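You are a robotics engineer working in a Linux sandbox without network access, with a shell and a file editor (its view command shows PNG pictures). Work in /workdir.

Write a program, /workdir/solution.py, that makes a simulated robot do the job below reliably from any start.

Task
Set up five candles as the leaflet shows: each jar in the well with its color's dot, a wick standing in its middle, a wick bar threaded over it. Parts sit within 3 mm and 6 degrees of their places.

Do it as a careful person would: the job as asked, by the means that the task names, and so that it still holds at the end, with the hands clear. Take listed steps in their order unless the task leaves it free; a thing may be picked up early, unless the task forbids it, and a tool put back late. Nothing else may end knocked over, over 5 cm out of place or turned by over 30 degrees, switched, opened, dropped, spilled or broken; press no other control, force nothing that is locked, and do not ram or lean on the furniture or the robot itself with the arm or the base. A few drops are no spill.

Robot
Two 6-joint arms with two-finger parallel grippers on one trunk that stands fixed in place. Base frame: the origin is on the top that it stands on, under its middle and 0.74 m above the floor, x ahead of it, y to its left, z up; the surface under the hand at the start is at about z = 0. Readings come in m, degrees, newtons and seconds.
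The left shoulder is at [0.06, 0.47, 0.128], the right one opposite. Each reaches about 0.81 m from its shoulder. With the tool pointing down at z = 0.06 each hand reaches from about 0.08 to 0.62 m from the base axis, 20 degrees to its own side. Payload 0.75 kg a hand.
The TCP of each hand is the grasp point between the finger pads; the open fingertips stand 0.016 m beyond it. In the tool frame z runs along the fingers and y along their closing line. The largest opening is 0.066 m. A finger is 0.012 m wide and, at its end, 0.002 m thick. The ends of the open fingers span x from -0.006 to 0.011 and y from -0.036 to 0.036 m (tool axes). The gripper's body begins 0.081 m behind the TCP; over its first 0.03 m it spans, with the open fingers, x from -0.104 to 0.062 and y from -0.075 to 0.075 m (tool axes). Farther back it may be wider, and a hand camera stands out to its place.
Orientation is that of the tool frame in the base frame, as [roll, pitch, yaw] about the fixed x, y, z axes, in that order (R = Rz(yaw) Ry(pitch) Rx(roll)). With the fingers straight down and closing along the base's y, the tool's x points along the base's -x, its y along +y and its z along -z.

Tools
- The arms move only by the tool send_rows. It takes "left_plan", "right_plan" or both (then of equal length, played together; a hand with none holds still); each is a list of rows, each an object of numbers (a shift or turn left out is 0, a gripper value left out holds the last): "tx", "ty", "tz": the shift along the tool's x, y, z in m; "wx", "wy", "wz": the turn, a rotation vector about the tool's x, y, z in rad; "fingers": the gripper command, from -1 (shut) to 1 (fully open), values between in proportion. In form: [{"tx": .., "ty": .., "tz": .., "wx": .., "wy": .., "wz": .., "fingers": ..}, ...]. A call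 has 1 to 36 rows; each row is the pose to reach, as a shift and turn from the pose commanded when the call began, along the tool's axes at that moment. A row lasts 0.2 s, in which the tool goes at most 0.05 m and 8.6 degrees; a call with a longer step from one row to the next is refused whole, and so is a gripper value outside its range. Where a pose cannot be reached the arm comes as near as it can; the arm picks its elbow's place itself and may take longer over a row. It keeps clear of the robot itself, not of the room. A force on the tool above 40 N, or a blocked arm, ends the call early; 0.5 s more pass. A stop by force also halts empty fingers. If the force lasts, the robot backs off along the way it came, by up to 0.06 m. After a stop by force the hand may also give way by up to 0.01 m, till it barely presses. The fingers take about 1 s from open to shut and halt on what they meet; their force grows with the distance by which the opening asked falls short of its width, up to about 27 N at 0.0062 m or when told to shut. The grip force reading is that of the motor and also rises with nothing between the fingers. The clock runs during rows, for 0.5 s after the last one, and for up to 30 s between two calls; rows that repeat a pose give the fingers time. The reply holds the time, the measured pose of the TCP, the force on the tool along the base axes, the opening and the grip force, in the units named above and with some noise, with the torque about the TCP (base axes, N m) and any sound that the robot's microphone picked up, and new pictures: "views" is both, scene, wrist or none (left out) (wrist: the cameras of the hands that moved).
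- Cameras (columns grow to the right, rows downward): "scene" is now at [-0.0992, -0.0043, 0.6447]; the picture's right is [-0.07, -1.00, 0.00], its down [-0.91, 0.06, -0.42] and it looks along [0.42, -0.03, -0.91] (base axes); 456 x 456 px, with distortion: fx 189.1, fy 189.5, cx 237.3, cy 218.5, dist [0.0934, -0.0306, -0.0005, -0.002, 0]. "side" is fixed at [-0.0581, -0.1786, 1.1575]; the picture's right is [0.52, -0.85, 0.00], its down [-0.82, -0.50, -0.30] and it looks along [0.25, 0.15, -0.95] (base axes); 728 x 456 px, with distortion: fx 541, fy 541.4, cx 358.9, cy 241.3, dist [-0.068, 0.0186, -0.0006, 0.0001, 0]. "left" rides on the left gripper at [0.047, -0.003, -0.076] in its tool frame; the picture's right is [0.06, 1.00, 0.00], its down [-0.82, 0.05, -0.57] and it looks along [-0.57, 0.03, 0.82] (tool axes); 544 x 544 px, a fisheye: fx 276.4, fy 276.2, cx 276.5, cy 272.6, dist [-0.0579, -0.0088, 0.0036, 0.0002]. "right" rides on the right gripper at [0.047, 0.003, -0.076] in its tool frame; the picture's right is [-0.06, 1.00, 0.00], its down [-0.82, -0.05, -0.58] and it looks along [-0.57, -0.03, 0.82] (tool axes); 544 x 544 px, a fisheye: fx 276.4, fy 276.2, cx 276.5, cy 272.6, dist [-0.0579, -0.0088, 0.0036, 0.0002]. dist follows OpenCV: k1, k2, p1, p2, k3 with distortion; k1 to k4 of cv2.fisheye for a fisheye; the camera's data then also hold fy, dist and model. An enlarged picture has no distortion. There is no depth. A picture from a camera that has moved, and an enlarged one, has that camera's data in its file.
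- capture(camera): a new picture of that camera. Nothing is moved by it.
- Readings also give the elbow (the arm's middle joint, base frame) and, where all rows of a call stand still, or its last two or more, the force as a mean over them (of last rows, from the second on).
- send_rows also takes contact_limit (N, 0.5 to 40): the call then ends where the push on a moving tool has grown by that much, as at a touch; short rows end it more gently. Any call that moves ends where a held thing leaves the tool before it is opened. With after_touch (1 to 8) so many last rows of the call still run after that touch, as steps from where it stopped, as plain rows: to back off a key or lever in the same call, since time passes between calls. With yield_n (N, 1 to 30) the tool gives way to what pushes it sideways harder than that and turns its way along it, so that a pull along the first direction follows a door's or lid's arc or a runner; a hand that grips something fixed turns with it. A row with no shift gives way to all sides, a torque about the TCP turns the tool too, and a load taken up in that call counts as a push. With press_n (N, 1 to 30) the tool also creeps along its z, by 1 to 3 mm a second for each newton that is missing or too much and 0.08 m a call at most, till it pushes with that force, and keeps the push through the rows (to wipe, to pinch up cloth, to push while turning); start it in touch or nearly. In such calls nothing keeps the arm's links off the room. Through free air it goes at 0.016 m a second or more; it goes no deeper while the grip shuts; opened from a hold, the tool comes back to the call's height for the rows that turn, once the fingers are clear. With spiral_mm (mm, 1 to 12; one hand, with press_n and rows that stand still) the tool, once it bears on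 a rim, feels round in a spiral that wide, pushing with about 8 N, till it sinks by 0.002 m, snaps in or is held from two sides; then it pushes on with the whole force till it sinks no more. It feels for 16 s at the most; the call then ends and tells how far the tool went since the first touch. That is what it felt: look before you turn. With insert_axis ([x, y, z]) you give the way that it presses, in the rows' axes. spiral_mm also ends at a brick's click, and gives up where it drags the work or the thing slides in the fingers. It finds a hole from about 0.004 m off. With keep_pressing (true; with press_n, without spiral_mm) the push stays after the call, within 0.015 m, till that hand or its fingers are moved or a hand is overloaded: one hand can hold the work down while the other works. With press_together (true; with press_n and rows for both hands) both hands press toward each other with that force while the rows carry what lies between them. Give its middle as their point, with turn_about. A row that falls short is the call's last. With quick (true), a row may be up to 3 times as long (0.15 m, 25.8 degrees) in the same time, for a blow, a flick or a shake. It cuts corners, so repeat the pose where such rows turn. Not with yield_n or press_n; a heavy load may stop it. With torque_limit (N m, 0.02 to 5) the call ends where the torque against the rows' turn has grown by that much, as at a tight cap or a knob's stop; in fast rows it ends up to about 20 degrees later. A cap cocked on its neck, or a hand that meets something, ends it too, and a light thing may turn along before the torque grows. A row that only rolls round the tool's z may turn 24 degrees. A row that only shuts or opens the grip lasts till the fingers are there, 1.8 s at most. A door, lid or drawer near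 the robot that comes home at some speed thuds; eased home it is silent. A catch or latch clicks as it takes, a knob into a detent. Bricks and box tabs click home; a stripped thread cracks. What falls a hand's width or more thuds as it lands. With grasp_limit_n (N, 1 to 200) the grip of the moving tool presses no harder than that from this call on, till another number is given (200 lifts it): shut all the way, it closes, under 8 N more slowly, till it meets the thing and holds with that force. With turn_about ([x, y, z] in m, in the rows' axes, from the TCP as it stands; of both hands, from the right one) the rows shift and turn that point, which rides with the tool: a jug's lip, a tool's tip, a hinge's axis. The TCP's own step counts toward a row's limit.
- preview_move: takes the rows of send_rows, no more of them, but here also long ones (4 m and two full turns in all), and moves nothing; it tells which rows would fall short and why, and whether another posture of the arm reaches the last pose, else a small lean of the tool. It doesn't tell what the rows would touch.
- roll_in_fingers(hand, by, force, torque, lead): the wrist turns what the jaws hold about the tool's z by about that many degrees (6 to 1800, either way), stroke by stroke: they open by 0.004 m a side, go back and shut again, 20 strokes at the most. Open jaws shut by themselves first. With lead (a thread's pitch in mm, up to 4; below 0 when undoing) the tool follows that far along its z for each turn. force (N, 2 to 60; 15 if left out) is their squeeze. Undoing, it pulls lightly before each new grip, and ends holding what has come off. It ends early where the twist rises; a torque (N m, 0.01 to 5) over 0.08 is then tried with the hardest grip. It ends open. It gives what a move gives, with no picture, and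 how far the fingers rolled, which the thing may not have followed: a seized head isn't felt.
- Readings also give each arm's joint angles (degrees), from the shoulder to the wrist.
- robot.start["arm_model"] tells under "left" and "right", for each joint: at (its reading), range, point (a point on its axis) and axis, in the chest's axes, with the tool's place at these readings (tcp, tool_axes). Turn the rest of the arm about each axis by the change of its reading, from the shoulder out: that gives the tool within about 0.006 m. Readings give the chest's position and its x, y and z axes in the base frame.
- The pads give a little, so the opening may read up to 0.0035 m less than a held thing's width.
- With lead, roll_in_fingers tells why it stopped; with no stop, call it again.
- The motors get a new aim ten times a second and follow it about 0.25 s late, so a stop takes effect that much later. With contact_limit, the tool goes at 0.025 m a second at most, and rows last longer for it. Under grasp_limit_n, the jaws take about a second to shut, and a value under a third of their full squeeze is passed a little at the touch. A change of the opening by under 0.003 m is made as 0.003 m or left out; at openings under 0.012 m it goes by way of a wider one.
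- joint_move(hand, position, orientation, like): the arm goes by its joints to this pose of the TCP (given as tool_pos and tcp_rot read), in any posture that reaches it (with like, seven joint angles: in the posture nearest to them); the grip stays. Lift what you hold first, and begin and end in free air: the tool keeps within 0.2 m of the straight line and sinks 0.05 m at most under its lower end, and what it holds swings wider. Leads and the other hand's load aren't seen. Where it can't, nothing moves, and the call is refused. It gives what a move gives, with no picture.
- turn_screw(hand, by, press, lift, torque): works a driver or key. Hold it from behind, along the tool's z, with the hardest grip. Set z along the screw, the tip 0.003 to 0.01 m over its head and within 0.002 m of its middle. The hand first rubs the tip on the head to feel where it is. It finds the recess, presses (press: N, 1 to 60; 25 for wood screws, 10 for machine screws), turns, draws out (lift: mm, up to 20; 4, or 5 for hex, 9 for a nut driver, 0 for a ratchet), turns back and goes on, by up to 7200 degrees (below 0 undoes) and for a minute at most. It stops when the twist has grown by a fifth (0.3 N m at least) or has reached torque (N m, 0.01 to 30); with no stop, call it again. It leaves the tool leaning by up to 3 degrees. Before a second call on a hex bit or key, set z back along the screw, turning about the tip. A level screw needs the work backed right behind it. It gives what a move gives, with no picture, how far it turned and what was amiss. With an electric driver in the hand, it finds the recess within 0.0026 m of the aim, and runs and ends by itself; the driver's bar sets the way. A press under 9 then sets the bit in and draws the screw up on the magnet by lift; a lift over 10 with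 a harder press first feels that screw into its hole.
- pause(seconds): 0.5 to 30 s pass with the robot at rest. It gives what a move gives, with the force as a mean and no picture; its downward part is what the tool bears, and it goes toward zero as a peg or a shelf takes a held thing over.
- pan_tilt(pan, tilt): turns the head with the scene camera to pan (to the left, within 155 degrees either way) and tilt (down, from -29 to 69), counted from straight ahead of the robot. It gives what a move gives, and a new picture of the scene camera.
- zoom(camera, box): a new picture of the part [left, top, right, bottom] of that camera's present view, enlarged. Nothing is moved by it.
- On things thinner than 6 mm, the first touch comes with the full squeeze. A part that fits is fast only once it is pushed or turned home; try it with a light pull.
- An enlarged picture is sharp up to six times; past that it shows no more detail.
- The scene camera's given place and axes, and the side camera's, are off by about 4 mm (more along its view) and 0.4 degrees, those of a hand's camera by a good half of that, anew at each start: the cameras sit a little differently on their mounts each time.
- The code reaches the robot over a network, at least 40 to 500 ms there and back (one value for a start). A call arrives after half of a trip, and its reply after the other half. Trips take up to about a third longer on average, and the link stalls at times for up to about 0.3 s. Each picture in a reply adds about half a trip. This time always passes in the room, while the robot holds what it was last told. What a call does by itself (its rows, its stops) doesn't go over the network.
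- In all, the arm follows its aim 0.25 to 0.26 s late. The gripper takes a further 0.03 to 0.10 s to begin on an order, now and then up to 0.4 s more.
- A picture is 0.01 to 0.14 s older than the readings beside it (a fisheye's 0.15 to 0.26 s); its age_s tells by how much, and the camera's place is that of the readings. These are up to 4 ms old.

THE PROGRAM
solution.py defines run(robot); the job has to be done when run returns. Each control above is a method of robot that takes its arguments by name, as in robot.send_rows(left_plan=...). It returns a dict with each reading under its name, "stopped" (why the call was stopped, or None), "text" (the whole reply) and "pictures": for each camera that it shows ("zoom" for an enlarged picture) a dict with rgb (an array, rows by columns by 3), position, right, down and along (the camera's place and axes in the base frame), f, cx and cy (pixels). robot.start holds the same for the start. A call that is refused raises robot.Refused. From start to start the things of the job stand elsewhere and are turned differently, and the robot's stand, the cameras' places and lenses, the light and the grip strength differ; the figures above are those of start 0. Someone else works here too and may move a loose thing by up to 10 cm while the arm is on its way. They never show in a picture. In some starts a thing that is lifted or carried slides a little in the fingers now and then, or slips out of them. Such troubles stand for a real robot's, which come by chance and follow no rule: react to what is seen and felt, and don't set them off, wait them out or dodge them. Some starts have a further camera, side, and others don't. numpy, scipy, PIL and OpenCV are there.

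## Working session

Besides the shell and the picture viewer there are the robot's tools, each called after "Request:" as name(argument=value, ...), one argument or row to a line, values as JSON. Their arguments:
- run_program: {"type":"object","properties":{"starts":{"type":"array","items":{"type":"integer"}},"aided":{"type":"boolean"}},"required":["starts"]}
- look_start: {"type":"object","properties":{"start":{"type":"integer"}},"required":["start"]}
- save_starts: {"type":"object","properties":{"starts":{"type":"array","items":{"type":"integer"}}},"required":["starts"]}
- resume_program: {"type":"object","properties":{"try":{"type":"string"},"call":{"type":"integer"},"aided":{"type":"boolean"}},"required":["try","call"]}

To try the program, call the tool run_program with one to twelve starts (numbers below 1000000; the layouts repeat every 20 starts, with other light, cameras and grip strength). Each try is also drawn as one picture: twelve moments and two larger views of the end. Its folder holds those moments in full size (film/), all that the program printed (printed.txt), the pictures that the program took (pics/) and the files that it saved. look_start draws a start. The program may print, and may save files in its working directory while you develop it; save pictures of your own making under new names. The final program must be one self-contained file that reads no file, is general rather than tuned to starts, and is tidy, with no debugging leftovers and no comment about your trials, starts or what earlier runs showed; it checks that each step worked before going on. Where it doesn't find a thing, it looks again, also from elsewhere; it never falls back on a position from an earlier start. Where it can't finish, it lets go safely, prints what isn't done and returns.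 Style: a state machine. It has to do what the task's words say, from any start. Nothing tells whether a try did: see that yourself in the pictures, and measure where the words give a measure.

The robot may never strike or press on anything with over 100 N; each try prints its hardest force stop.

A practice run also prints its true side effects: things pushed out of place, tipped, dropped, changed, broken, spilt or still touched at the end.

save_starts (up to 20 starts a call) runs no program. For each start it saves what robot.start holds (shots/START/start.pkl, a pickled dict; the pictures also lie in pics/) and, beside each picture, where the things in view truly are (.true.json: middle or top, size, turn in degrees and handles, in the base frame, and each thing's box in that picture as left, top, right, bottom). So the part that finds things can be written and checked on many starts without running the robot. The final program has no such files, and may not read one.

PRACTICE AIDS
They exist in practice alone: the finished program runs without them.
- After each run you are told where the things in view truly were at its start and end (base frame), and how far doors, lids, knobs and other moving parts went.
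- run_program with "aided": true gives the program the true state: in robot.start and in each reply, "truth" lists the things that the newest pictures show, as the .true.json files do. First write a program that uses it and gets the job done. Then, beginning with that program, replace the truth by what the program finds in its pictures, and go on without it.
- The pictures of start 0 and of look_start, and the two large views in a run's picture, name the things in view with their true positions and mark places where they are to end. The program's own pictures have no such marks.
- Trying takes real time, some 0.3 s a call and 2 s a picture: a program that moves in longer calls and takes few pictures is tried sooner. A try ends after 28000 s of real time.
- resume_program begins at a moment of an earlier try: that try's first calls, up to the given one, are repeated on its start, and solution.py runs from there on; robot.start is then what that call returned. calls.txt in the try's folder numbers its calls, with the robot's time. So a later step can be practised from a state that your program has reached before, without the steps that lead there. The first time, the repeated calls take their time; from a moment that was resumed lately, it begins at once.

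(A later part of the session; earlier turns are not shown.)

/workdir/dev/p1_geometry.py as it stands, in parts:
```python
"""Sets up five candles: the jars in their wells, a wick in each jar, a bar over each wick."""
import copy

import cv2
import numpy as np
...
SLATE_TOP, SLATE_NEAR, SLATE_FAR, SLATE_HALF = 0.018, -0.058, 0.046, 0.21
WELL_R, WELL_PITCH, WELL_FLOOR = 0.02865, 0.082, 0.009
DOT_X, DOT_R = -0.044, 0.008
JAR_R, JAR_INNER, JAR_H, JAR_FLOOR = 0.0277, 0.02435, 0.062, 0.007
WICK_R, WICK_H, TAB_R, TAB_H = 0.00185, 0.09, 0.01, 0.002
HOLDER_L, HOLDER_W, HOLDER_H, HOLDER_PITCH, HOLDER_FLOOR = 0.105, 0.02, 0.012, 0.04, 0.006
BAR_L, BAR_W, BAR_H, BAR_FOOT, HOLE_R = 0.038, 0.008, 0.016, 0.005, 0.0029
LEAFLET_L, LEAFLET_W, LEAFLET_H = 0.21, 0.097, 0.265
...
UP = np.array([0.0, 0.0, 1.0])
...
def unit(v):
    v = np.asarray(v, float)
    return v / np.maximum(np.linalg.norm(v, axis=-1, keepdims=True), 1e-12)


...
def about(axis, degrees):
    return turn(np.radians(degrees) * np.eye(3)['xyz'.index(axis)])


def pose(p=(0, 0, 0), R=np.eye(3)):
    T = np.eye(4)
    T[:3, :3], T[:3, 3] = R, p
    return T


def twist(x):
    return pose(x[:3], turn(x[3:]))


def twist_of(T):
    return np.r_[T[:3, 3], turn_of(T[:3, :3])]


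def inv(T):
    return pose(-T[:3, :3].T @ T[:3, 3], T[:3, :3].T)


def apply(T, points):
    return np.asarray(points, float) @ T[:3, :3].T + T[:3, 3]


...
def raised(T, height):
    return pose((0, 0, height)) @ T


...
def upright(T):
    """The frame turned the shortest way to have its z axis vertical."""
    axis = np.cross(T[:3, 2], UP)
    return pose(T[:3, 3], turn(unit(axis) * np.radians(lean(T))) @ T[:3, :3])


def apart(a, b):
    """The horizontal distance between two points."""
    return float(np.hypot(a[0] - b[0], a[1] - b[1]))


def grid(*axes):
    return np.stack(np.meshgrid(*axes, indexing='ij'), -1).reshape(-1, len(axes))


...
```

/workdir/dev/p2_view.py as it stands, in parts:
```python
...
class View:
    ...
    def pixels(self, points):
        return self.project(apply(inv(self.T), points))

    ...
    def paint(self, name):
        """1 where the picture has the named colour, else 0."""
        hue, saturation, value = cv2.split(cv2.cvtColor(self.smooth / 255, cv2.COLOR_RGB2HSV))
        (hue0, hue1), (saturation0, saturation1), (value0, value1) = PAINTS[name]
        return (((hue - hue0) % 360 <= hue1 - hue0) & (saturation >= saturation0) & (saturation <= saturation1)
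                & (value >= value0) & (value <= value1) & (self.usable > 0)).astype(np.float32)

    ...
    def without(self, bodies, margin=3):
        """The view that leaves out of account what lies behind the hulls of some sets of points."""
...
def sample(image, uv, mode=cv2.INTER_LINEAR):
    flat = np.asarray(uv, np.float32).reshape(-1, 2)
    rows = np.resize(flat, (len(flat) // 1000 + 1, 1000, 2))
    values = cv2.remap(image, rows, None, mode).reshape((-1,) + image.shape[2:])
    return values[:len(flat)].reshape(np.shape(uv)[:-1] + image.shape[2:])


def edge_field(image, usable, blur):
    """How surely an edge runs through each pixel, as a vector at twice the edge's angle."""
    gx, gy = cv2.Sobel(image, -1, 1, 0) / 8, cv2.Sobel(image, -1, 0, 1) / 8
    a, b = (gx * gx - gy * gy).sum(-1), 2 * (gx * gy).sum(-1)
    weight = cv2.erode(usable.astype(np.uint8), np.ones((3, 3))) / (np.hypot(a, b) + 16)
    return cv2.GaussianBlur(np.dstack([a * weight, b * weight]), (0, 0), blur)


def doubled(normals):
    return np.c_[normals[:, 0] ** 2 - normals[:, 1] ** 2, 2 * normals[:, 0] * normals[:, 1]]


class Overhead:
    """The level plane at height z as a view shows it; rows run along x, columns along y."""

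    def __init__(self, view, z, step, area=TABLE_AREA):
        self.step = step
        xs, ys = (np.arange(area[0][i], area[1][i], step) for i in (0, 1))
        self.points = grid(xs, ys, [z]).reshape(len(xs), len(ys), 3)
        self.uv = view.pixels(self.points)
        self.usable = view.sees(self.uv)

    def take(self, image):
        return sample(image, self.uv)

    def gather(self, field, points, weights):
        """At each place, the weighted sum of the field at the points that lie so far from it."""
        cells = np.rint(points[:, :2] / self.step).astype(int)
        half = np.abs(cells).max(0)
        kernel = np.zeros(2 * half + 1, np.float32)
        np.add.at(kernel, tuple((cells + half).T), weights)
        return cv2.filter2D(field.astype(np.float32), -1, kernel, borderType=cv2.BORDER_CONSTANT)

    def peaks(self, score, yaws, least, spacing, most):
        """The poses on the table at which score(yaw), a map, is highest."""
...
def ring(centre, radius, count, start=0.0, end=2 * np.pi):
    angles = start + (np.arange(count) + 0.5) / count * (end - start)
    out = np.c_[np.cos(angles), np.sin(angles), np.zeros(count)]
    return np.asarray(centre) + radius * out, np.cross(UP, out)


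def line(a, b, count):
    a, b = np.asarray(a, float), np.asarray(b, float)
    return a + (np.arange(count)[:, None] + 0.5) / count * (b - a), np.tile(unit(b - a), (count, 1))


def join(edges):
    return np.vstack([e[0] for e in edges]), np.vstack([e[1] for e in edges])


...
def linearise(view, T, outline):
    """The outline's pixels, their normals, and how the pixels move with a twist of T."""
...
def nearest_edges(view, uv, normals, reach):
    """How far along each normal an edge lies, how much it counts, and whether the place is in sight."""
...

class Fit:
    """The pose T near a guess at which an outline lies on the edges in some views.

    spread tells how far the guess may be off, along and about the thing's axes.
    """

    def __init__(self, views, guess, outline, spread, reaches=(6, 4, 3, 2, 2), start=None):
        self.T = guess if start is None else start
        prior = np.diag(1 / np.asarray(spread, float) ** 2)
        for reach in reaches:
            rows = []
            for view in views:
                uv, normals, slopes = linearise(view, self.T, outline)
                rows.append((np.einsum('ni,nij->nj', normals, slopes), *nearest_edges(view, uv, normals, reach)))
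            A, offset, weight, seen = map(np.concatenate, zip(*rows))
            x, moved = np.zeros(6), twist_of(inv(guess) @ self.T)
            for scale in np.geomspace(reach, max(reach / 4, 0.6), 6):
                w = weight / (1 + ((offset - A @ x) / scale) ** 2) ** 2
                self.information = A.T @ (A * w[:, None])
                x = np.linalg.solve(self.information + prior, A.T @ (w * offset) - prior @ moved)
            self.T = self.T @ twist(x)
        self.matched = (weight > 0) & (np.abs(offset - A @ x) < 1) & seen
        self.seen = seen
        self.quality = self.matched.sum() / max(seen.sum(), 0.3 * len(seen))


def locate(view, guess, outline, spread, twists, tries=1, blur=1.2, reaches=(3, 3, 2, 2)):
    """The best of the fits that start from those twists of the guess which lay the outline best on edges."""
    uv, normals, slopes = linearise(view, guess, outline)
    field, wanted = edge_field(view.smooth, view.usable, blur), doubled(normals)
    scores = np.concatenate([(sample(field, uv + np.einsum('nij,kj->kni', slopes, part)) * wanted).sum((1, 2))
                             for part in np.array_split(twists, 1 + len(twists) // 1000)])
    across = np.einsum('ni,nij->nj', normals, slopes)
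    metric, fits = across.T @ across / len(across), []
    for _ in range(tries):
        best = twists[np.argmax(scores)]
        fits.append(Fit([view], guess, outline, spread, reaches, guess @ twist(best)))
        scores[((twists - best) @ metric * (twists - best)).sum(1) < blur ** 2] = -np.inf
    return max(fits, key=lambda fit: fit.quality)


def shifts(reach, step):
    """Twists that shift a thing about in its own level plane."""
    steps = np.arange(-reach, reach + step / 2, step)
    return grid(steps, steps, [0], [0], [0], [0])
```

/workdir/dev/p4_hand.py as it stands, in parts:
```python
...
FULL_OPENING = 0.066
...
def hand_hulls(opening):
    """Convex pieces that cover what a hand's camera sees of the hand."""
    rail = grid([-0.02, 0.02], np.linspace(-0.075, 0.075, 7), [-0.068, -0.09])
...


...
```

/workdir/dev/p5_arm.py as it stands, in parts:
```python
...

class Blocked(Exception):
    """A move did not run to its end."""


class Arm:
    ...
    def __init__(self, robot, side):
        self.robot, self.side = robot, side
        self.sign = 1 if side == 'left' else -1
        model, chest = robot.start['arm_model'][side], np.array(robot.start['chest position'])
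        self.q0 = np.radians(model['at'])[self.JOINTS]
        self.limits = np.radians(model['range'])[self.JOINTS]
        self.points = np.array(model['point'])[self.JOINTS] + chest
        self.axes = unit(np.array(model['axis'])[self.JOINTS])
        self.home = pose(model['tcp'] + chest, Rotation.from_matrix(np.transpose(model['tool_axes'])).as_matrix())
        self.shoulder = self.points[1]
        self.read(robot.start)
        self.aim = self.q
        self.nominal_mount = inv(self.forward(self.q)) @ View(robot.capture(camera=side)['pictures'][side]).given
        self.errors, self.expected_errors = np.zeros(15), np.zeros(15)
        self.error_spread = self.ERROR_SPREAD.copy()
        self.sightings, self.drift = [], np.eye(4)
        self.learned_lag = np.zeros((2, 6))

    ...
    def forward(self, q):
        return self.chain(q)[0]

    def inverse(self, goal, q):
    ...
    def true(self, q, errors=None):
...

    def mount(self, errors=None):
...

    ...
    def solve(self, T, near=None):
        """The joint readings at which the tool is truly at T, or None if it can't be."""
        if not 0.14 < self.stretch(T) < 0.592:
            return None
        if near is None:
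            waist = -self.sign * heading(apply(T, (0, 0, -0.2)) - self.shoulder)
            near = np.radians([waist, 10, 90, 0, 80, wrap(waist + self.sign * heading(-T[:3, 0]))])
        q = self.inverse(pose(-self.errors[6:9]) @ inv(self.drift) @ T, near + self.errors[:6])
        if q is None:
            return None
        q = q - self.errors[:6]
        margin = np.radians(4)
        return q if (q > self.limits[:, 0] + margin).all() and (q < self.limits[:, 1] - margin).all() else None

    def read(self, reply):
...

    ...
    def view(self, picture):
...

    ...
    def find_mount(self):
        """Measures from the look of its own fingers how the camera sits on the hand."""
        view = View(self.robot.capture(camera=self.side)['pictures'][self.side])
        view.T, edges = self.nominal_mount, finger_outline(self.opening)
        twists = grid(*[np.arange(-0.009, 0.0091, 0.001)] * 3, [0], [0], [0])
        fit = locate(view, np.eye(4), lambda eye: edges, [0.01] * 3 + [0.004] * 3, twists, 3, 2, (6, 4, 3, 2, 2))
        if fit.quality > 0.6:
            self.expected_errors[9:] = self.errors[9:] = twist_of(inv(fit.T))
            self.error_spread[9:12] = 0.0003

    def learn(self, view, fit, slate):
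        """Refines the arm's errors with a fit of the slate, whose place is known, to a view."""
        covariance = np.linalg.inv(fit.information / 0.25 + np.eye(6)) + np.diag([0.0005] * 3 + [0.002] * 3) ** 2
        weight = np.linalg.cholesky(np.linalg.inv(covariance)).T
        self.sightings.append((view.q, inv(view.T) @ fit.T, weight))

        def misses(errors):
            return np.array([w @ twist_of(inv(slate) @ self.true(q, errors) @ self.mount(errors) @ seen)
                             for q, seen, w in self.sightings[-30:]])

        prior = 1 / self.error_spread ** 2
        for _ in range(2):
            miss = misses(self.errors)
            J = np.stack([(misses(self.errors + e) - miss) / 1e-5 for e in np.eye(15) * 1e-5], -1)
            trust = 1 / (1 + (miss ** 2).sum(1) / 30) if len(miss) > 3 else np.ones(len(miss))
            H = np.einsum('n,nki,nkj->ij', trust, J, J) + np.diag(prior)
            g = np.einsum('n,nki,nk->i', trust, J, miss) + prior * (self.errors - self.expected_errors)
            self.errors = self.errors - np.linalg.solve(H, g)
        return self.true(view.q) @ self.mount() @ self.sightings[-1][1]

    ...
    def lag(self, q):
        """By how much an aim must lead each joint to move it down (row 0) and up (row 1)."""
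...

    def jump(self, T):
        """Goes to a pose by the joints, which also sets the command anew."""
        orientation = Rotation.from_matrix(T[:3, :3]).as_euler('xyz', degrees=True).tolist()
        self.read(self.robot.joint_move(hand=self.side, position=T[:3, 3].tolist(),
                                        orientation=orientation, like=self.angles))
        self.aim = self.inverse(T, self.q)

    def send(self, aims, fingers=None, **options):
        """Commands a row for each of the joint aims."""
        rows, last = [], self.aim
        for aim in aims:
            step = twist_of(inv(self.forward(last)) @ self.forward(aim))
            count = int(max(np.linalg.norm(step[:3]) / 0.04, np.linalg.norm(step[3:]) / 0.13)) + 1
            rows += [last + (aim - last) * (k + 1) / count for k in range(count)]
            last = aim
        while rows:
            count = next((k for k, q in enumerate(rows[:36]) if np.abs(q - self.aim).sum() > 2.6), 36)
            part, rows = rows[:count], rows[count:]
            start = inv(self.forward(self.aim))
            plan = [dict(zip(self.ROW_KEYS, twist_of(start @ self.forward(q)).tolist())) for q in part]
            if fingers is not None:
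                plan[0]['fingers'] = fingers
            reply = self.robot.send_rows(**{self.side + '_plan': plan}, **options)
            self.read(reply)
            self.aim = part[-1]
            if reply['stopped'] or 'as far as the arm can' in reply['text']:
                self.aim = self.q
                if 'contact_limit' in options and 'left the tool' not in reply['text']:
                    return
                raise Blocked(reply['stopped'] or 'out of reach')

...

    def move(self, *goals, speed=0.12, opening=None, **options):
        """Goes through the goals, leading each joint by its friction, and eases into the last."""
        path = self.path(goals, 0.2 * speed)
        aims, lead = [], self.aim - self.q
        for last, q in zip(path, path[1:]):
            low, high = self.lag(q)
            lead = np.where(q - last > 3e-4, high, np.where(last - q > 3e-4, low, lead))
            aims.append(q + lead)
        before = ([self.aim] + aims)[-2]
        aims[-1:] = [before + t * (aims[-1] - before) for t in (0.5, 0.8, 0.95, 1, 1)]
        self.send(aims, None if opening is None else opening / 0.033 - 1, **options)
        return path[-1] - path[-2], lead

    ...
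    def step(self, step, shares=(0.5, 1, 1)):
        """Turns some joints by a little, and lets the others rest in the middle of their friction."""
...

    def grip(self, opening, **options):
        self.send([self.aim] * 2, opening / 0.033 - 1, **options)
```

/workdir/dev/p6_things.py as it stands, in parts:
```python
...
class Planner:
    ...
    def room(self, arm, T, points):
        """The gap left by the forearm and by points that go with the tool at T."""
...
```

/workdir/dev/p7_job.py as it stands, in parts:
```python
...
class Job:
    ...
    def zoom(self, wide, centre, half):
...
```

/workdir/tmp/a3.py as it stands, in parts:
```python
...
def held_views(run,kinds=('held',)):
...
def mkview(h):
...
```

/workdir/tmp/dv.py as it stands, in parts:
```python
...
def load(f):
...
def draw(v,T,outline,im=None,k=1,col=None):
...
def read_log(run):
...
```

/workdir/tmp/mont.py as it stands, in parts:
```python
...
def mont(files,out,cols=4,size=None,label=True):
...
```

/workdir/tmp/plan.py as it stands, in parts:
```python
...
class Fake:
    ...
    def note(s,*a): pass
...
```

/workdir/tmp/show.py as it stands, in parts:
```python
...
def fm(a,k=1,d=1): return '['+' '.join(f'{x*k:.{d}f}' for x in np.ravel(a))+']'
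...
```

```bash
cd /workdir/tmp; python3 tr.py 023_start25 211 214 "purple candle" v; python3 - <<'E'
from show import *
log=read_log('023_start28')
zs=[p for n,k,r in log if n=='zoom' for p in r['pictures'].values()][:3]
print([ (p[0],fm(p[1][:3,3],1000,0)) for n,k,r in log if n=='note' and r[0]=='survey' for p in r[3] if p[0]=='wick'][:7])
mont([zs[1]['file'],zs[2]['file']]+sorted(glob.glob('/workdir/runs/023_start25/pics/25[1-9]*')+glob.glob('/workdir/runs/023_start25/pics/26[0-9]*'))[0:1]+[f for f in sorted(glob.glob('/workdir/runs/023_start25/pics/*zoom.png')) if f.split('/')[-1]>'257'][1:2]+[f for f in sorted(glob.glob('/workdir/runs/023_start25/pics/*right.png')) if '262'<f.split('/')[-1]<'285'][1:5:3],'a.png',3,456)
print(zs[1]['f'],cv2.imread(zs[1]['file']).shape)
E
```

```text
   211 7 385.8 [0.3047, 0.05, 0.0661] [0.7, 0.9, -7.4] 0.0551 
      212 ['/248_right.png'] [([0.299, 0.06, 0.047], 0, 81.0)]
212 ('carry', 'purple jar', 'right', 4)
   213 16 388.5 [0.304, 0.0446, 0.1462] [-6.1, -15.7, -4.9] 0.0 stopped in row 6 (right hand): the held thing left the tool; the comma
213 ('recover', 'purple jar', 'right', 4)
      214 ['/251_right.png'] [([0.323, -0.015, 0.028], 90, -137.0)]
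[('wick', '[363 -187 6]'), ('wick', '[365 -227 6]')]Traceback (most recent call last):
  File "<stdin>", line 5, in <module>
  File "/workdir/tmp/mont.py", line 7, in mont
    s=H/max(i.shape[:2]); i=cv2.resize(i,None,fx=s,fy=s,interpolation=cv2.INTER_AREA if s<1 else cv2.INTER_CUBIC)
            ^^^^^^^
AttributeError: 'NoneType' object has no attribute 'shape'
```

View /workdir/tmp/a.png

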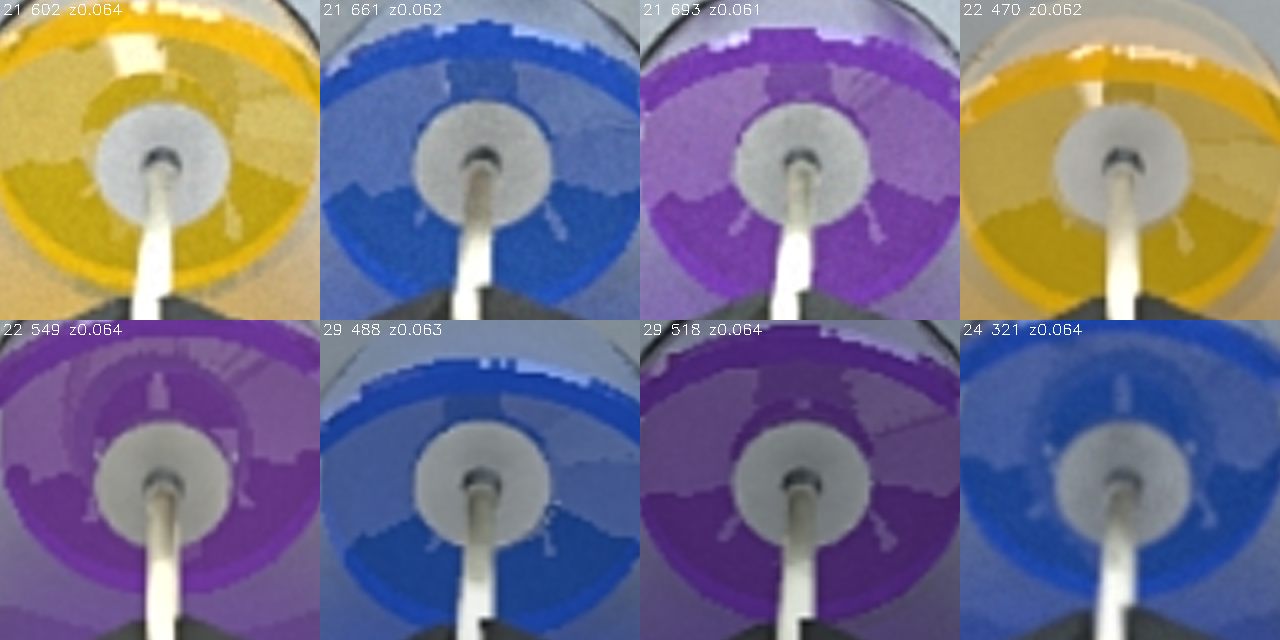

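```bash
cd /workdir/tmp; ls /workdir/runs/023_start25/pics/ | grep png | tail -75 | head -32 | tr '\n' ' '; ls /workdir/runs/023_start28/pics | grep png | head -12 | tr '\n' ' '; python3 - <<'E'
from show import *
log=read_log('023_start28')
zs=[p for n,k,r in log if n=='zoom' for p in r['pictures'].values()][:3]
print([z['file'] for z in zs])
l2=read_log('023_start25'); ps_=[p['file'] for n,k,r in l2[1:] if isinstance(r,dict) for p in r['pictures'].values()]
i=[k for k,f in enumerate(ps_) if '251_right' in f][0]
sel=[zs[1]['file'],zs[2]['file'],ps_[i],ps_[i+3],ps_[i+5],ps_[i+15]]; print(sel)
mont(sel,'a.png',3,456)
E
```

```text
088_right.png 096_right.png 100_right.png 104_right.png 108_right.png 111_right.png 117_left.png 120_left.png 125_left.png 129_left.png 139_left.png 150_left.png 155_left.png 157_left.png 161_left.png 164_left.png 172_right.png 174_right.png 186_right.png 189_right.png 199_right.png 202_right.png 205_right.png 210_left.png 212_left.png 223_left.png 225_left.png 237_right.png 239_right.png 248_right.png 251_right.png 257_scene.png 000_left.png 000_right.png 000_scene.png 000_side.png 001_left.png 002_right.png 011_scene.png 012_zoom.png 013_zoom.png 014_zoom.png 017_right.png 019_right.png ['/workdir/runs/023_start28/pics/012_zoom.png', '/workdir/runs/023_start28/pics/013_zoom.png', '/workdir/runs/023_start28/pics/014_zoom.png']
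['/workdir/runs/023_start28/pics/013_zoom.png', '/workdir/runs/023_start28/pics/014_zoom.png', '/workdir/runs/023_start25/pics/251_right.png', '/workdir/runs/023_start25/pics/259_zoom.png', '/workdir/runs/023_start25/pics/263_right.png', '/workdir/runs/023_start25/pics/297_scene.png']
```

View /workdir/tmp/a.png

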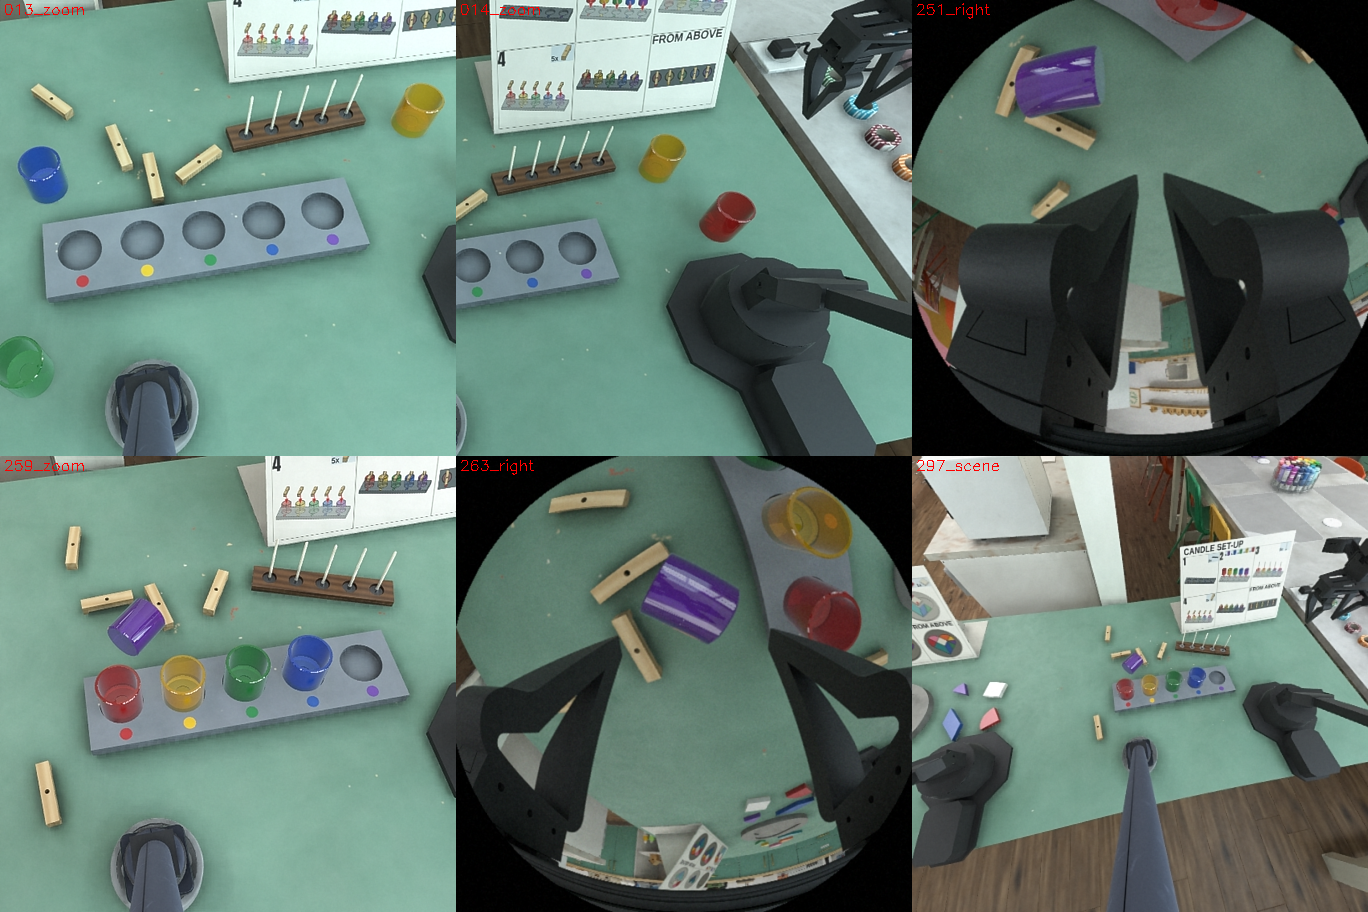

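```bash
cd /workdir/tmp; cat > a13.py <<'E'
from a3 import *
ims=[]
for run,calls in (('020_start0',(168,)),('023_start22',(402,)),('023_start29',(317,))):
    log=read_log(run); slate=[r[1] for n,k,r in log if n=='note' and r[0]=='survey'][0]
    for h in held_views(run,('held','check')):
        if h['call'] in calls:
            v=mkview(h); v=v.without([apply(h['VT']@inv(h['mount']),x) for x in hand_hulls(h['opening'])])
            ims.append(draw(v,slate,slate_outline))
mont(ims,'a.png',3,544)
data=[]
for run in ('023_start21','023_start22','023_start24','023_start26','023_start27','023_start29'):
  for h in held_views(run,('held',)):
    if h['name']=='wick' and h['state']=='insert_wick':
        T=h['note'][2]; t=min([t for t in h['truth'] if 'waxed' in t['name']],key=lambda t:apart(t['centre'],T[:3,3]))
        data.append((mkview(h),raised(T,t['centre'][2]-apply(T,(0,0,.045))[2])))
data=data[::3]; print(len(data))
res=[]
for v,T in data:
    f=Fit([v],T,wick_outline,[0.003,0.003,1e-5,0.02,0.05,1e-4],(3,2,2))
    uv,n,sl=linearise(v,f.T,wick_outline); off,w,seen=nearest_edges(v,uv,n,2)
    scale=np.linalg.norm(sl[:,:,1],axis=1); res.append(np.where(w>0.5,off/scale*1000,np.nan))
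res=np.array(res); m=np.nanmedian(res,0); print('tip',m[:10]); print('flanks',m[10:26],m[26:42]); print('tab',m[42:]); print(np.isnan(res).mean(0)[:42])
E
python3 a13.py
```

```text
47
tip [-0.11 -0.11 -0.03  0.06  0.08  0.02 -0.06 -0.1  -0.23 -0.14]
flanks [ 0.03  0.05  0.03  0.04  0.03  0.04  0.07  0.15  0.2   0.18  0.12  0.77  0.72  0.63  0.41 -0.15] [-0.08 -0.03  0.01  0.13  0.08  0.05  0.09  0.07  0.13  0.05 -0.05 -0.37 -0.29 -0.15 -0.1  -0.05]
tab [ 0.02  0.02  0.01  0.07  0.01 -0.04  0.    0.01  0.02  0.05  0.01  0.03  0.01 -0.01 -0.02 -0.   -0.03 -0.07 -0.06 -0.07 -0.03 -0.02 -0.03 -0.03]
[0.06 0.04 0.11 0.09 0.09 0.09 0.04 0.04 0.15 0.09 0.09 0.21 0.04 0.   0.   0.   0.   0.02 0.15 0.34 0.15 0.43 0.47 0.4  0.43 0.06 0.04 0.06 0.   0.   0.   0.   0.   0.   0.   0.   0.   0.   0.02
 0.   0.   0.  ]
```

View /workdir/tmp/a.png

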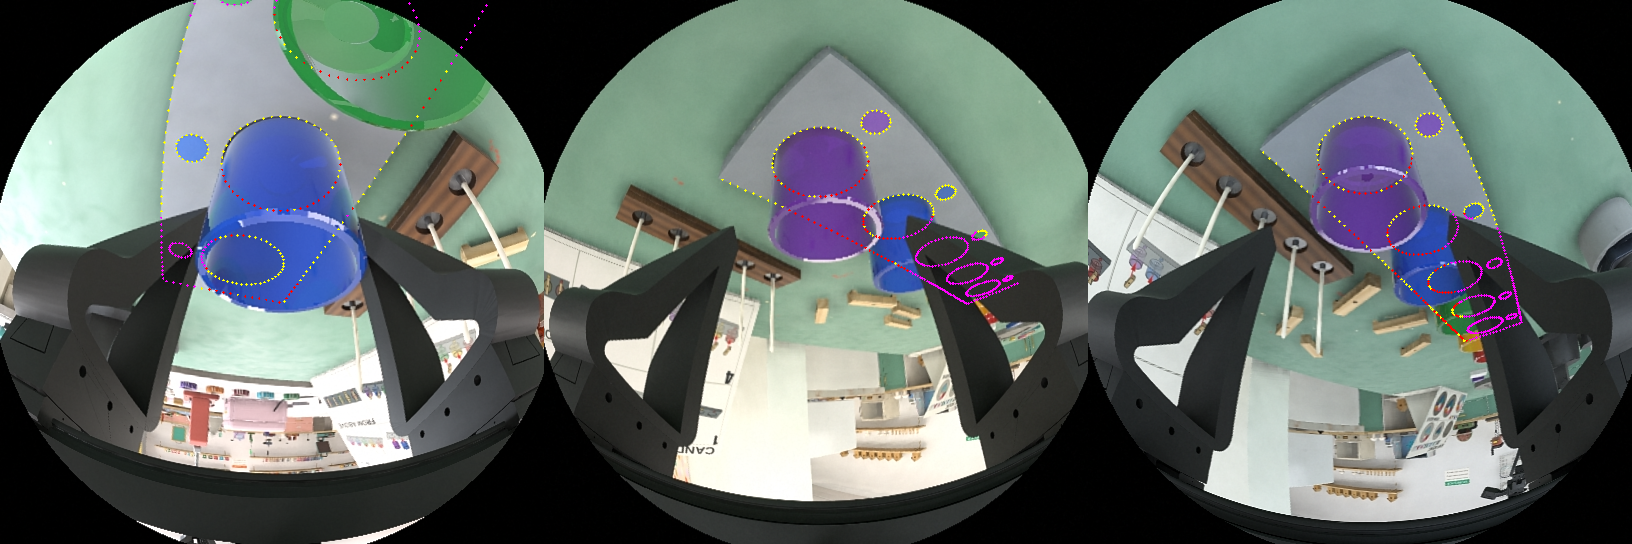

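```bash
cd /workdir; cp -r dev tmp/dev_023; python3 - <<'E'
s=open('dev/p2_view.py').read()
a=s.index('def locate('); b=s.index('def shifts(')
s=s[:a]+'''def locate(view, guesses, outline, spread, twists, tries=1, blur=1.2, reaches=(3, 3, 2, 2)):
    """The best of the fits that start from those twists of some guesses which lay the outline best on edges."""
    field, starts = edge_field(view.smooth, view.usable, blur), []
    for guess in np.reshape(guesses, (-1, 4, 4)):
        uv, normals, slopes = linearise(view, guess, outline)
        wanted = doubled(normals) / len(uv)
        scores = np.concatenate([(sample(field, uv + np.einsum('nij,kj->kni', slopes, part)) * wanted).sum((1, 2))
                                 for part in np.array_split(twists, 1 + len(twists) // 1000)])
        across = np.einsum('ni,nij->nj', normals, slopes)
        metric = across.T @ across / len(across)
        for _ in range(tries):
            best = twists[np.argmax(scores)]
            starts.append((scores.max(), guess, guess @ twist(best)))
            scores[((twists - best) @ metric * (twists - best)).sum(1) < blur ** 2] = -np.inf
    starts.sort(key=lambda item: -item[0])
    return best_of(Fit(view, guess, outline, spread, reaches, start) for _, guess, start in starts[:tries])


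def best_of(fits):
    return max(fits, key=lambda fit: fit.quality)


def twists(**ranges):
    """All twists with shifts x, y, z and turns rx, ry, rz in given ranges: the reach to either side, the step."""
    axes = [ranges.get(name, (0, 1)) for name in ('x', 'y', 'z', 'rx', 'ry', 'rz')]
    return grid(*[step * np.arange(-round(reach / step), round(reach / step) + 1) for reach, step in axes])


'''
s=s.replace("def locate(view, guesses, outline, spread, twists,","def locate(view, guesses, outline, spread, moves,").replace("np.array_split(twists, 1 + len(twists) // 1000)","np.array_split(moves, 1 + len(moves) // 1000)").replace("best = twists[np","best = moves[np").replace("((twists - best) @ metric * (twists - best))","((moves - best) @ metric * (moves - best))")
a=s.index('class Fit:'); b=s.index('def locate(')
s=s[:a]+'''class Fit:
    """The pose T near a guess at which an outline lies on the edges in a view.

    spread tells how far the guess may be off, along and about the thing's axes.
    """

    def __init__(self, view, guess, outline, spread, reaches=(6, 4, 3, 2, 2), start=None):
        self.T = guess if start is None else start
        prior = np.diag(1 / np.asarray(spread, float) ** 2)
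        for reach in reaches:
            uv, normals, slopes = linearise(view, self.T, outline)
            offset, weight, self.seen = nearest_edges(view, uv, normals, reach)
            A, x, moved = np.einsum('ni,nij->nj', normals, slopes), np.zeros(6), twist_of(inv(guess) @ self.T)
            for scale in np.geomspace(reach, max(reach / 4, 0.6), 6):
                w = weight / (1 + ((offset - A @ x) / scale) ** 2) ** 2
                self.information = A.T @ (A * w[:, None])
                x = np.linalg.solve(self.information + prior, A.T @ (w * offset) - prior @ moved)
            self.T = self.T @ twist(x)
        self.matched = (weight > 0) & (np.abs(offset - A @ x) < 1) & self.seen
        self.quality = self.matched.sum() / max(self.seen.sum(), 0.3 * len(uv))

    @property
    def place(self):
        return self.T[:3, 3]


'''+s[b:]
open('dev/p2_view.py','w').write(s)

s=open('dev/p5_arm.py').read()
s=s.replace('''        twists = grid(*[np.arange(-0.009, 0.0091, 0.001)] * 3, [0], [0], [0])
        fit = locate(view, np.eye(4), lambda eye: edges, [0.01] * 3 + [0.004] * 3, twists, 3, 2, (6, 4, 3, 2, 2))
''','''        moves = twists(x=(0.009, 0.001), y=(0.009, 0.001), z=(0.009, 0.001))
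        fit = locate(view, np.eye(4), lambda eye: edges, [0.01] * 3 + [0.004] * 3, moves, 3, 2, (6, 4, 3, 2, 2))
''')
s=s.replace('''class Blocked(Exception):
    """A move did not run to its end."""''','''class Trouble(Exception):
    """A step did not work."""''').replace('Blocked','Trouble')
s=s.replace('''                self.aim = self.q
                if 'contact_limit' in options and 'left the tool' not in reply['text']:
                    return
''','''                self.aim, self.stopped = self.q, True
''')
s=s.replace("        self.aim = self.q\n        self.nominal_mount","        self.aim, self.stopped = self.q, False\n        self.nominal_mount")
s=s.replace('''    def jump(self, T):
        """Goes to a pose by the joints, which also sets the command anew."""
        orientation = Rotation.from_matrix(T[:3, :3]).as_euler('xyz', degrees=True).tolist()
        self.read(self.robot.joint_move(hand=self.side, position=T[:3, 3].tolist(),
                                        orientation=orientation, like=self.angles))
        self.aim = self.inverse(T, self.q)
''','''    def anchor(self):
        """Sets the command to a known pose where the arm is: at the start and after a stop it is not known."""
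        aim = self.q + self.lag(self.q).mean(0)
        T = self.forward(aim)
        orientation = Rotation.from_matrix(T[:3, :3]).as_euler('xyz', degrees=True).tolist()
        self.read(self.robot.joint_move(hand=self.side, position=T[:3, 3].tolist(),
                                        orientation=orientation, like=self.angles))
        self.aim, self.stopped = aim, False
''')
s=s.replace("def send(self, aims, fingers=None, **options):","def send(self, aims, opening=None):").replace("""            if fingers is not None:
                plan[0]['fingers'] = fingers
            reply = self.robot.send_rows(**{self.side + '_plan': plan}, **options)""","""            if opening is not None:
                plan[0]['fingers'] = 2 * opening / FULL_OPENING - 1
            reply = self.robot.send_rows(**{self.side + '_plan': plan})""")
s=s.replace("speed=0.12, opening=None, **options)","speed=0.12, opening=None)").replace("self.send(aims, None if opening is None else opening / 0.033 - 1, **options)","self.send(aims, opening)")
s=s.replace("""    def grip(self, opening, **options):
        self.send([self.aim] * 2, opening / 0.033 - 1, **options)""","""    def grip(self, opening):
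        self.send([self.aim] * 2, opening)""")
s=s.replace("""        margin = np.radians(4)
        return q if (q > self.limits[:, 0] + margin).all() and (q < self.limits[:, 1] - margin).all() else None""","""        margin, wrist_bend = np.minimum(q - self.limits[:, 0], self.limits[:, 1] - q).min(), q[4]
        return q if margin > np.radians(4) and wrist_bend > np.radians(12) else None""")
s=s.replace("""            self.aim = part[-1]
""","""            self.aim = part[-1]
            self.robot.note('sent', self.side, self.aim, self.q)
""")
s=s.replace("self.sightings.append((view.q, inv(view.T) @ fit.T, weight))","self.sightings.append((view.q, inv(view.T) @ fit.T, weight, slate))")
s=s.replace("""np.array([w @ twist_of(inv(slate) @ self.true(q, errors) @ self.mount(errors) @ seen)
                             for q, seen, w in self.sightings[-30:]])""","""np.array([w @ twist_of(inv(known) @ self.true(q, errors) @ self.mount(errors) @ seen)
                             for q, seen, w, known in self.sightings[-30:]])""")
open('dev/p5_arm.py','w').write(s)

s=open('dev/p1_geometry.py').read()
s=s.replace("import copy\n","import copy\nfrom collections import Counter\n")
s=s.replace('''def apart(a, b):''','''def on_level(T, height=0.0):
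    """The frame stood upright on a level plane."""
    return pose((*T[:2, 3], height), upright(T)[:3, :3])


def apart(a, b):''')
open('dev/p1_geometry.py','w').write(s)
E
python3 - <<'E'
import pickle,numpy as np
s=pickle.load(open('/workdir/shots/0/start.pkl','rb')); print(s['arm_model']['right']['range'])
E
cat > dev/p3_parts.py <<'E'
# ---------------------------------------------------------------- the parts' looks

def well_place(index):
    return np.array([0, (2 - index) * WELL_PITCH, SLATE_TOP])


def slate_outline(eye):
    edges = []
    for index in range(5):
        edges += [ring(well_place(index), WELL_R, 48), ring(well_place(index) + (DOT_X, 0, 0), DOT_R, 20)]
    corners = np.array([(SLATE_NEAR, -SLATE_HALF, SLATE_TOP), (SLATE_FAR, -SLATE_HALF, SLATE_TOP),
                        (SLATE_FAR, SLATE_HALF, SLATE_TOP), (SLATE_NEAR, SLATE_HALF, SLATE_TOP)])
    for a, b in zip(corners, np.roll(corners, -1, 0)):
        if (eye - a) @ np.cross(b - a, UP) < 0:
            edges.append(line(a, b, int(np.linalg.norm(b - a) / 0.006)))
    return join(edges)


def flanks(eye, radius, low, high, count):
    """The two edges of an upright cylinder, and the angles between which it faces the eye."""
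    middle, half = np.arctan2(eye[1], eye[0]), np.arccos(radius / max(np.hypot(eye[0], eye[1]), radius))
    feet = [radius * np.array([np.cos(a), np.sin(a), 0]) for a in (middle - half, middle + half)]
    return [line(p + low * UP, p + high * UP, count) for p in feet], (middle - half, middle + half)


def bevel(eye, one, other, count, arc=()):
    """The outer edge of a band between two rings, each given by its radius and height."""
    (a, tangents), (b, _) = (ring(z * UP, radius, count, *arc) for radius, z in (one, other))
    outward = np.cross(tangents, eye - a) * np.sign(eye[2] - one[1])
    return np.where((outward * (a - b)).sum(1, keepdims=True) > 0, a, b), tangents


def jar_outline(eye, sunk=False):
    """sunk: the jar stands in a well, which hides its heel."""
    lip, heel = ((JAR_R - 0.0008, JAR_H), (JAR_R, JAR_H - 0.001)), ((JAR_R - 0.0013, 0), (JAR_R, 0.0019))
    sides, facing = flanks(eye, JAR_R, 0.014 if sunk else 0.004, JAR_H - 0.012, 12)
    if eye[2] > JAR_H + 0.01:
        edges = [bevel(eye, *lip, 48), ring(JAR_H * UP, JAR_INNER, 48)]
    else:
        edges = [bevel(eye, *lip, 32, facing)]
    if np.hypot(eye[0], eye[1]) > 1.15 * JAR_R:
        edges += sides
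        if not sunk:
            edges.append(bevel(eye, *heel, 32, facing) if eye[2] > -0.01 else bevel(eye, *heel, 48))
    return join(edges)


def wick_outline(eye, threaded=False):
    """threaded: a bar hides all but the wick's top."""
    tip = (WICK_H - WICK_R) * UP
    across = unit(np.cross(UP, eye - tip))
    facing = np.column_stack([across, unit(np.cross(eye - tip, across)), unit(eye - tip)])
    points, tangents = ring((0, 0, 0), WICK_R, 10, 0, np.pi)
    edges = [(tip + points @ facing.T, tangents @ facing.T)]
    if np.hypot(eye[0], eye[1]) > 0.012:
        edges += flanks(eye, WICK_R, WICK_H - 0.022 if threaded else 0.014, WICK_H - 0.004, 16)[0]
    if not threaded:
        behind = np.arctan2(-eye[1], -eye[0])
        edges.append(ring(TAB_H * UP, TAB_R, 24, behind + 0.45, behind + 2 * np.pi - 0.45))
    return join(edges)


def bar_outline(eye):
    edges = [ring(BAR_H * UP, HOLE_R, 12)]
    for side in (-1, 1):
        x, y = side * BAR_L, side * BAR_W
        edges += [line((-BAR_L, y, BAR_H), (BAR_L, y, BAR_H), 24), line((x, -BAR_W, BAR_H), (x, BAR_W, BAR_H), 8)]
        if side * eye[1] > BAR_W + 0.25 * eye[2]:
            edges.append(line((-0.027, y, BAR_FOOT), (0.027, y, BAR_FOOT), 12))
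        if side * eye[0] > BAR_L + 0.25 * eye[2]:
            edges.append(line((x, -BAR_W, 0), (x, BAR_W, 0), 6))
    return join(edges)


def holder_outline(eye):
    corners = np.array([(-1, -1, 1), (1, -1, 1), (1, 1, 1), (-1, 1, 1)]) * (HOLDER_L, HOLDER_W, HOLDER_H)
    edges = []
    for a, b in zip(corners, np.roll(corners, -1, 0)):
        drop = HOLDER_H * UP if (eye - a) @ np.cross(b - a, UP) > 0 else 0
        edges.append(line(a - drop, b - drop, int(np.linalg.norm(b - a) / 0.005)))
    return join(edges)


# ---------------------------------------------------------------- finding things in a picture

def find_slate(view):
    plane, (points, tangents) = Overhead(view, SLATE_TOP, 0.002), slate_outline(UP)
    field = edge_field(plane.take(view.smooth), plane.usable, 1.2)

    def score(yaw):
        R = about('z', yaw)
        wanted = doubled(tangents @ R.T * (1, -1, 0)) / len(points)
        return sum(plane.gather(field[..., k], points @ R.T, wanted[:, k]) for k in (0, 1))

    return [Fit(view, guess, slate_outline, [0.01, 0.01, 0.005, 0.007, 0.007, 0.05])
            for guess in plane.peaks(score, range(-40, 41, 2), 0.05, 1, 1)]


def find_blobs(view, colour):
    """The places on the table where the picture has a jar's colour all through a jar's room."""
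    painted = view.paint(colour) + 0.45 * (view.usable == 0)
    planes = [Overhead(view, z, 0.002) for z in (0.004, JAR_H / 2, JAR_H - 0.004)]
    field = np.mean([plane.take(painted) for plane in planes], 0)
    disc = grid(*[np.arange(-JAR_R, JAR_R, 0.002)] * 2)
    disc = disc[np.hypot(*disc.T) < JAR_R]
    return planes[0].peaks(lambda yaw: planes[0].gather(field, disc, 1 / len(disc)), [0], 0.55, 0.05, 3)


def find_blocks(view, paint, size, outline, most, base=0.0):
    """Fits of an oblong thing of one colour, of the given half length, half width and height."""
    length, width, height = size
    plane = Overhead(view, base + 0.7 * height, 0.002)
    field = plane.take(view.paint(paint))
    points = grid(*[np.arange(-half - 0.016, half + 0.016, 0.001) for half in (length, width)], [0])
    beyond = np.maximum(np.abs(points[:, 0]) - length, np.abs(points[:, 1]) - width)
    weights = (beyond < 0) / (beyond < 0).sum() - (beyond > 0.005) / (beyond > 0.005).sum()
    guesses = plane.peaks(lambda yaw: plane.gather(field, points @ about('z', yaw).T, weights),
                          np.arange(0, 180, 0.2 / length), 0.42, 0.03, most)
    moves = twists(x=(0.006, 0.001), y=(0.006, 0.001), rz=(0.005 / length, 0.00125 / length))
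    return [locate(view, raised(guess, base), outline, [0.01, 0.01, 0.002, 0.005, 0.005, 0.2], moves, 2)
            for guess in guesses]


def find_holder(view):
    return find_blocks(view, 'dark wood', (HOLDER_L, HOLDER_W, HOLDER_H), holder_outline, 1)


def thin_lines(view):
    """1 where the picture has a pale line as thin as a wick, else 0."""
    size = 2 * int(2.5 * WICK_R * view.f[0] / view.T[2, 3]) + 3
    pale = cv2.GaussianBlur(view.rgb, (0, 0), 0.5).min(-1)
    return ((cv2.morphologyEx(pale, cv2.MORPH_TOPHAT, np.ones((size, size))) > 22) * view.usable).astype(np.float32)


def stem_seen(view, T):
    """How much of the stem of a wick near the pose T the picture shows."""
    steps = np.arange(-0.003, 0.0031, 0.0005)
    stems = grid(steps, steps, np.linspace(0.015, WICK_H - 0.003, 20)).reshape(-1, 20, 3)
    return sample(thin_lines(view), view.pixels(apply(T, stems))).mean(1).max()


def find_leaflets(view):
    """Poses of the standing leaflets, from the white foot of their front."""
    plane = Overhead(view, 0, 0.004)
    white, table = plane.take(view.paint('white')), plane.take(view.paint('table'))
    along, ends = np.arange(-LEAFLET_L, LEAFLET_L, 0.002), np.r_[-0.24:-0.218:0.002, 0.22:0.242:0.002]
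    strips = [(white, grid([0.004, 0.008], along, [0]), 0.5), (table, grid([-0.012, -0.008], along, [0]), 0.5),
              (white, grid([0.004, 0.008], ends, [0]), -0.2)]

    def score(yaw):
        return sum(plane.gather(field, points @ about('z', yaw).T, weight / len(points))
                   for field, points, weight in strips)

    return [T @ pose((LEAFLET_W, 0, 0)) for T in plane.peaks(score, range(-30, 31), 0.62, 0.3, 2)]


E
sed -i 's/def __init__(self, view, z, step, area=TABLE_AREA):/def __init__(self, view, z, step):/; s/np.arange(area\[0\]\[i\], area\[1\]\[i\], step)/np.arange(*TABLE_AREA[:, i], step)/' dev/p2_view.py; grep -n "TABLE_AREA" dev/p*.py
```

```text
[[-175.0, 175.0], [-104.0, 70.0], [0.0, 0.0], [2.0, 178.0], [-175.0, 175.0], [-105.0, 126.0], [-175.0, 175.0]]
dev/p1_geometry.py:28:TABLE_AREA = np.array([(-0.06, -0.76), (0.70, 0.56)])
dev/p2_view.py:95:        xs, ys = (np.arange(*TABLE_AREA[:, i], step) for i in (0, 1))
```

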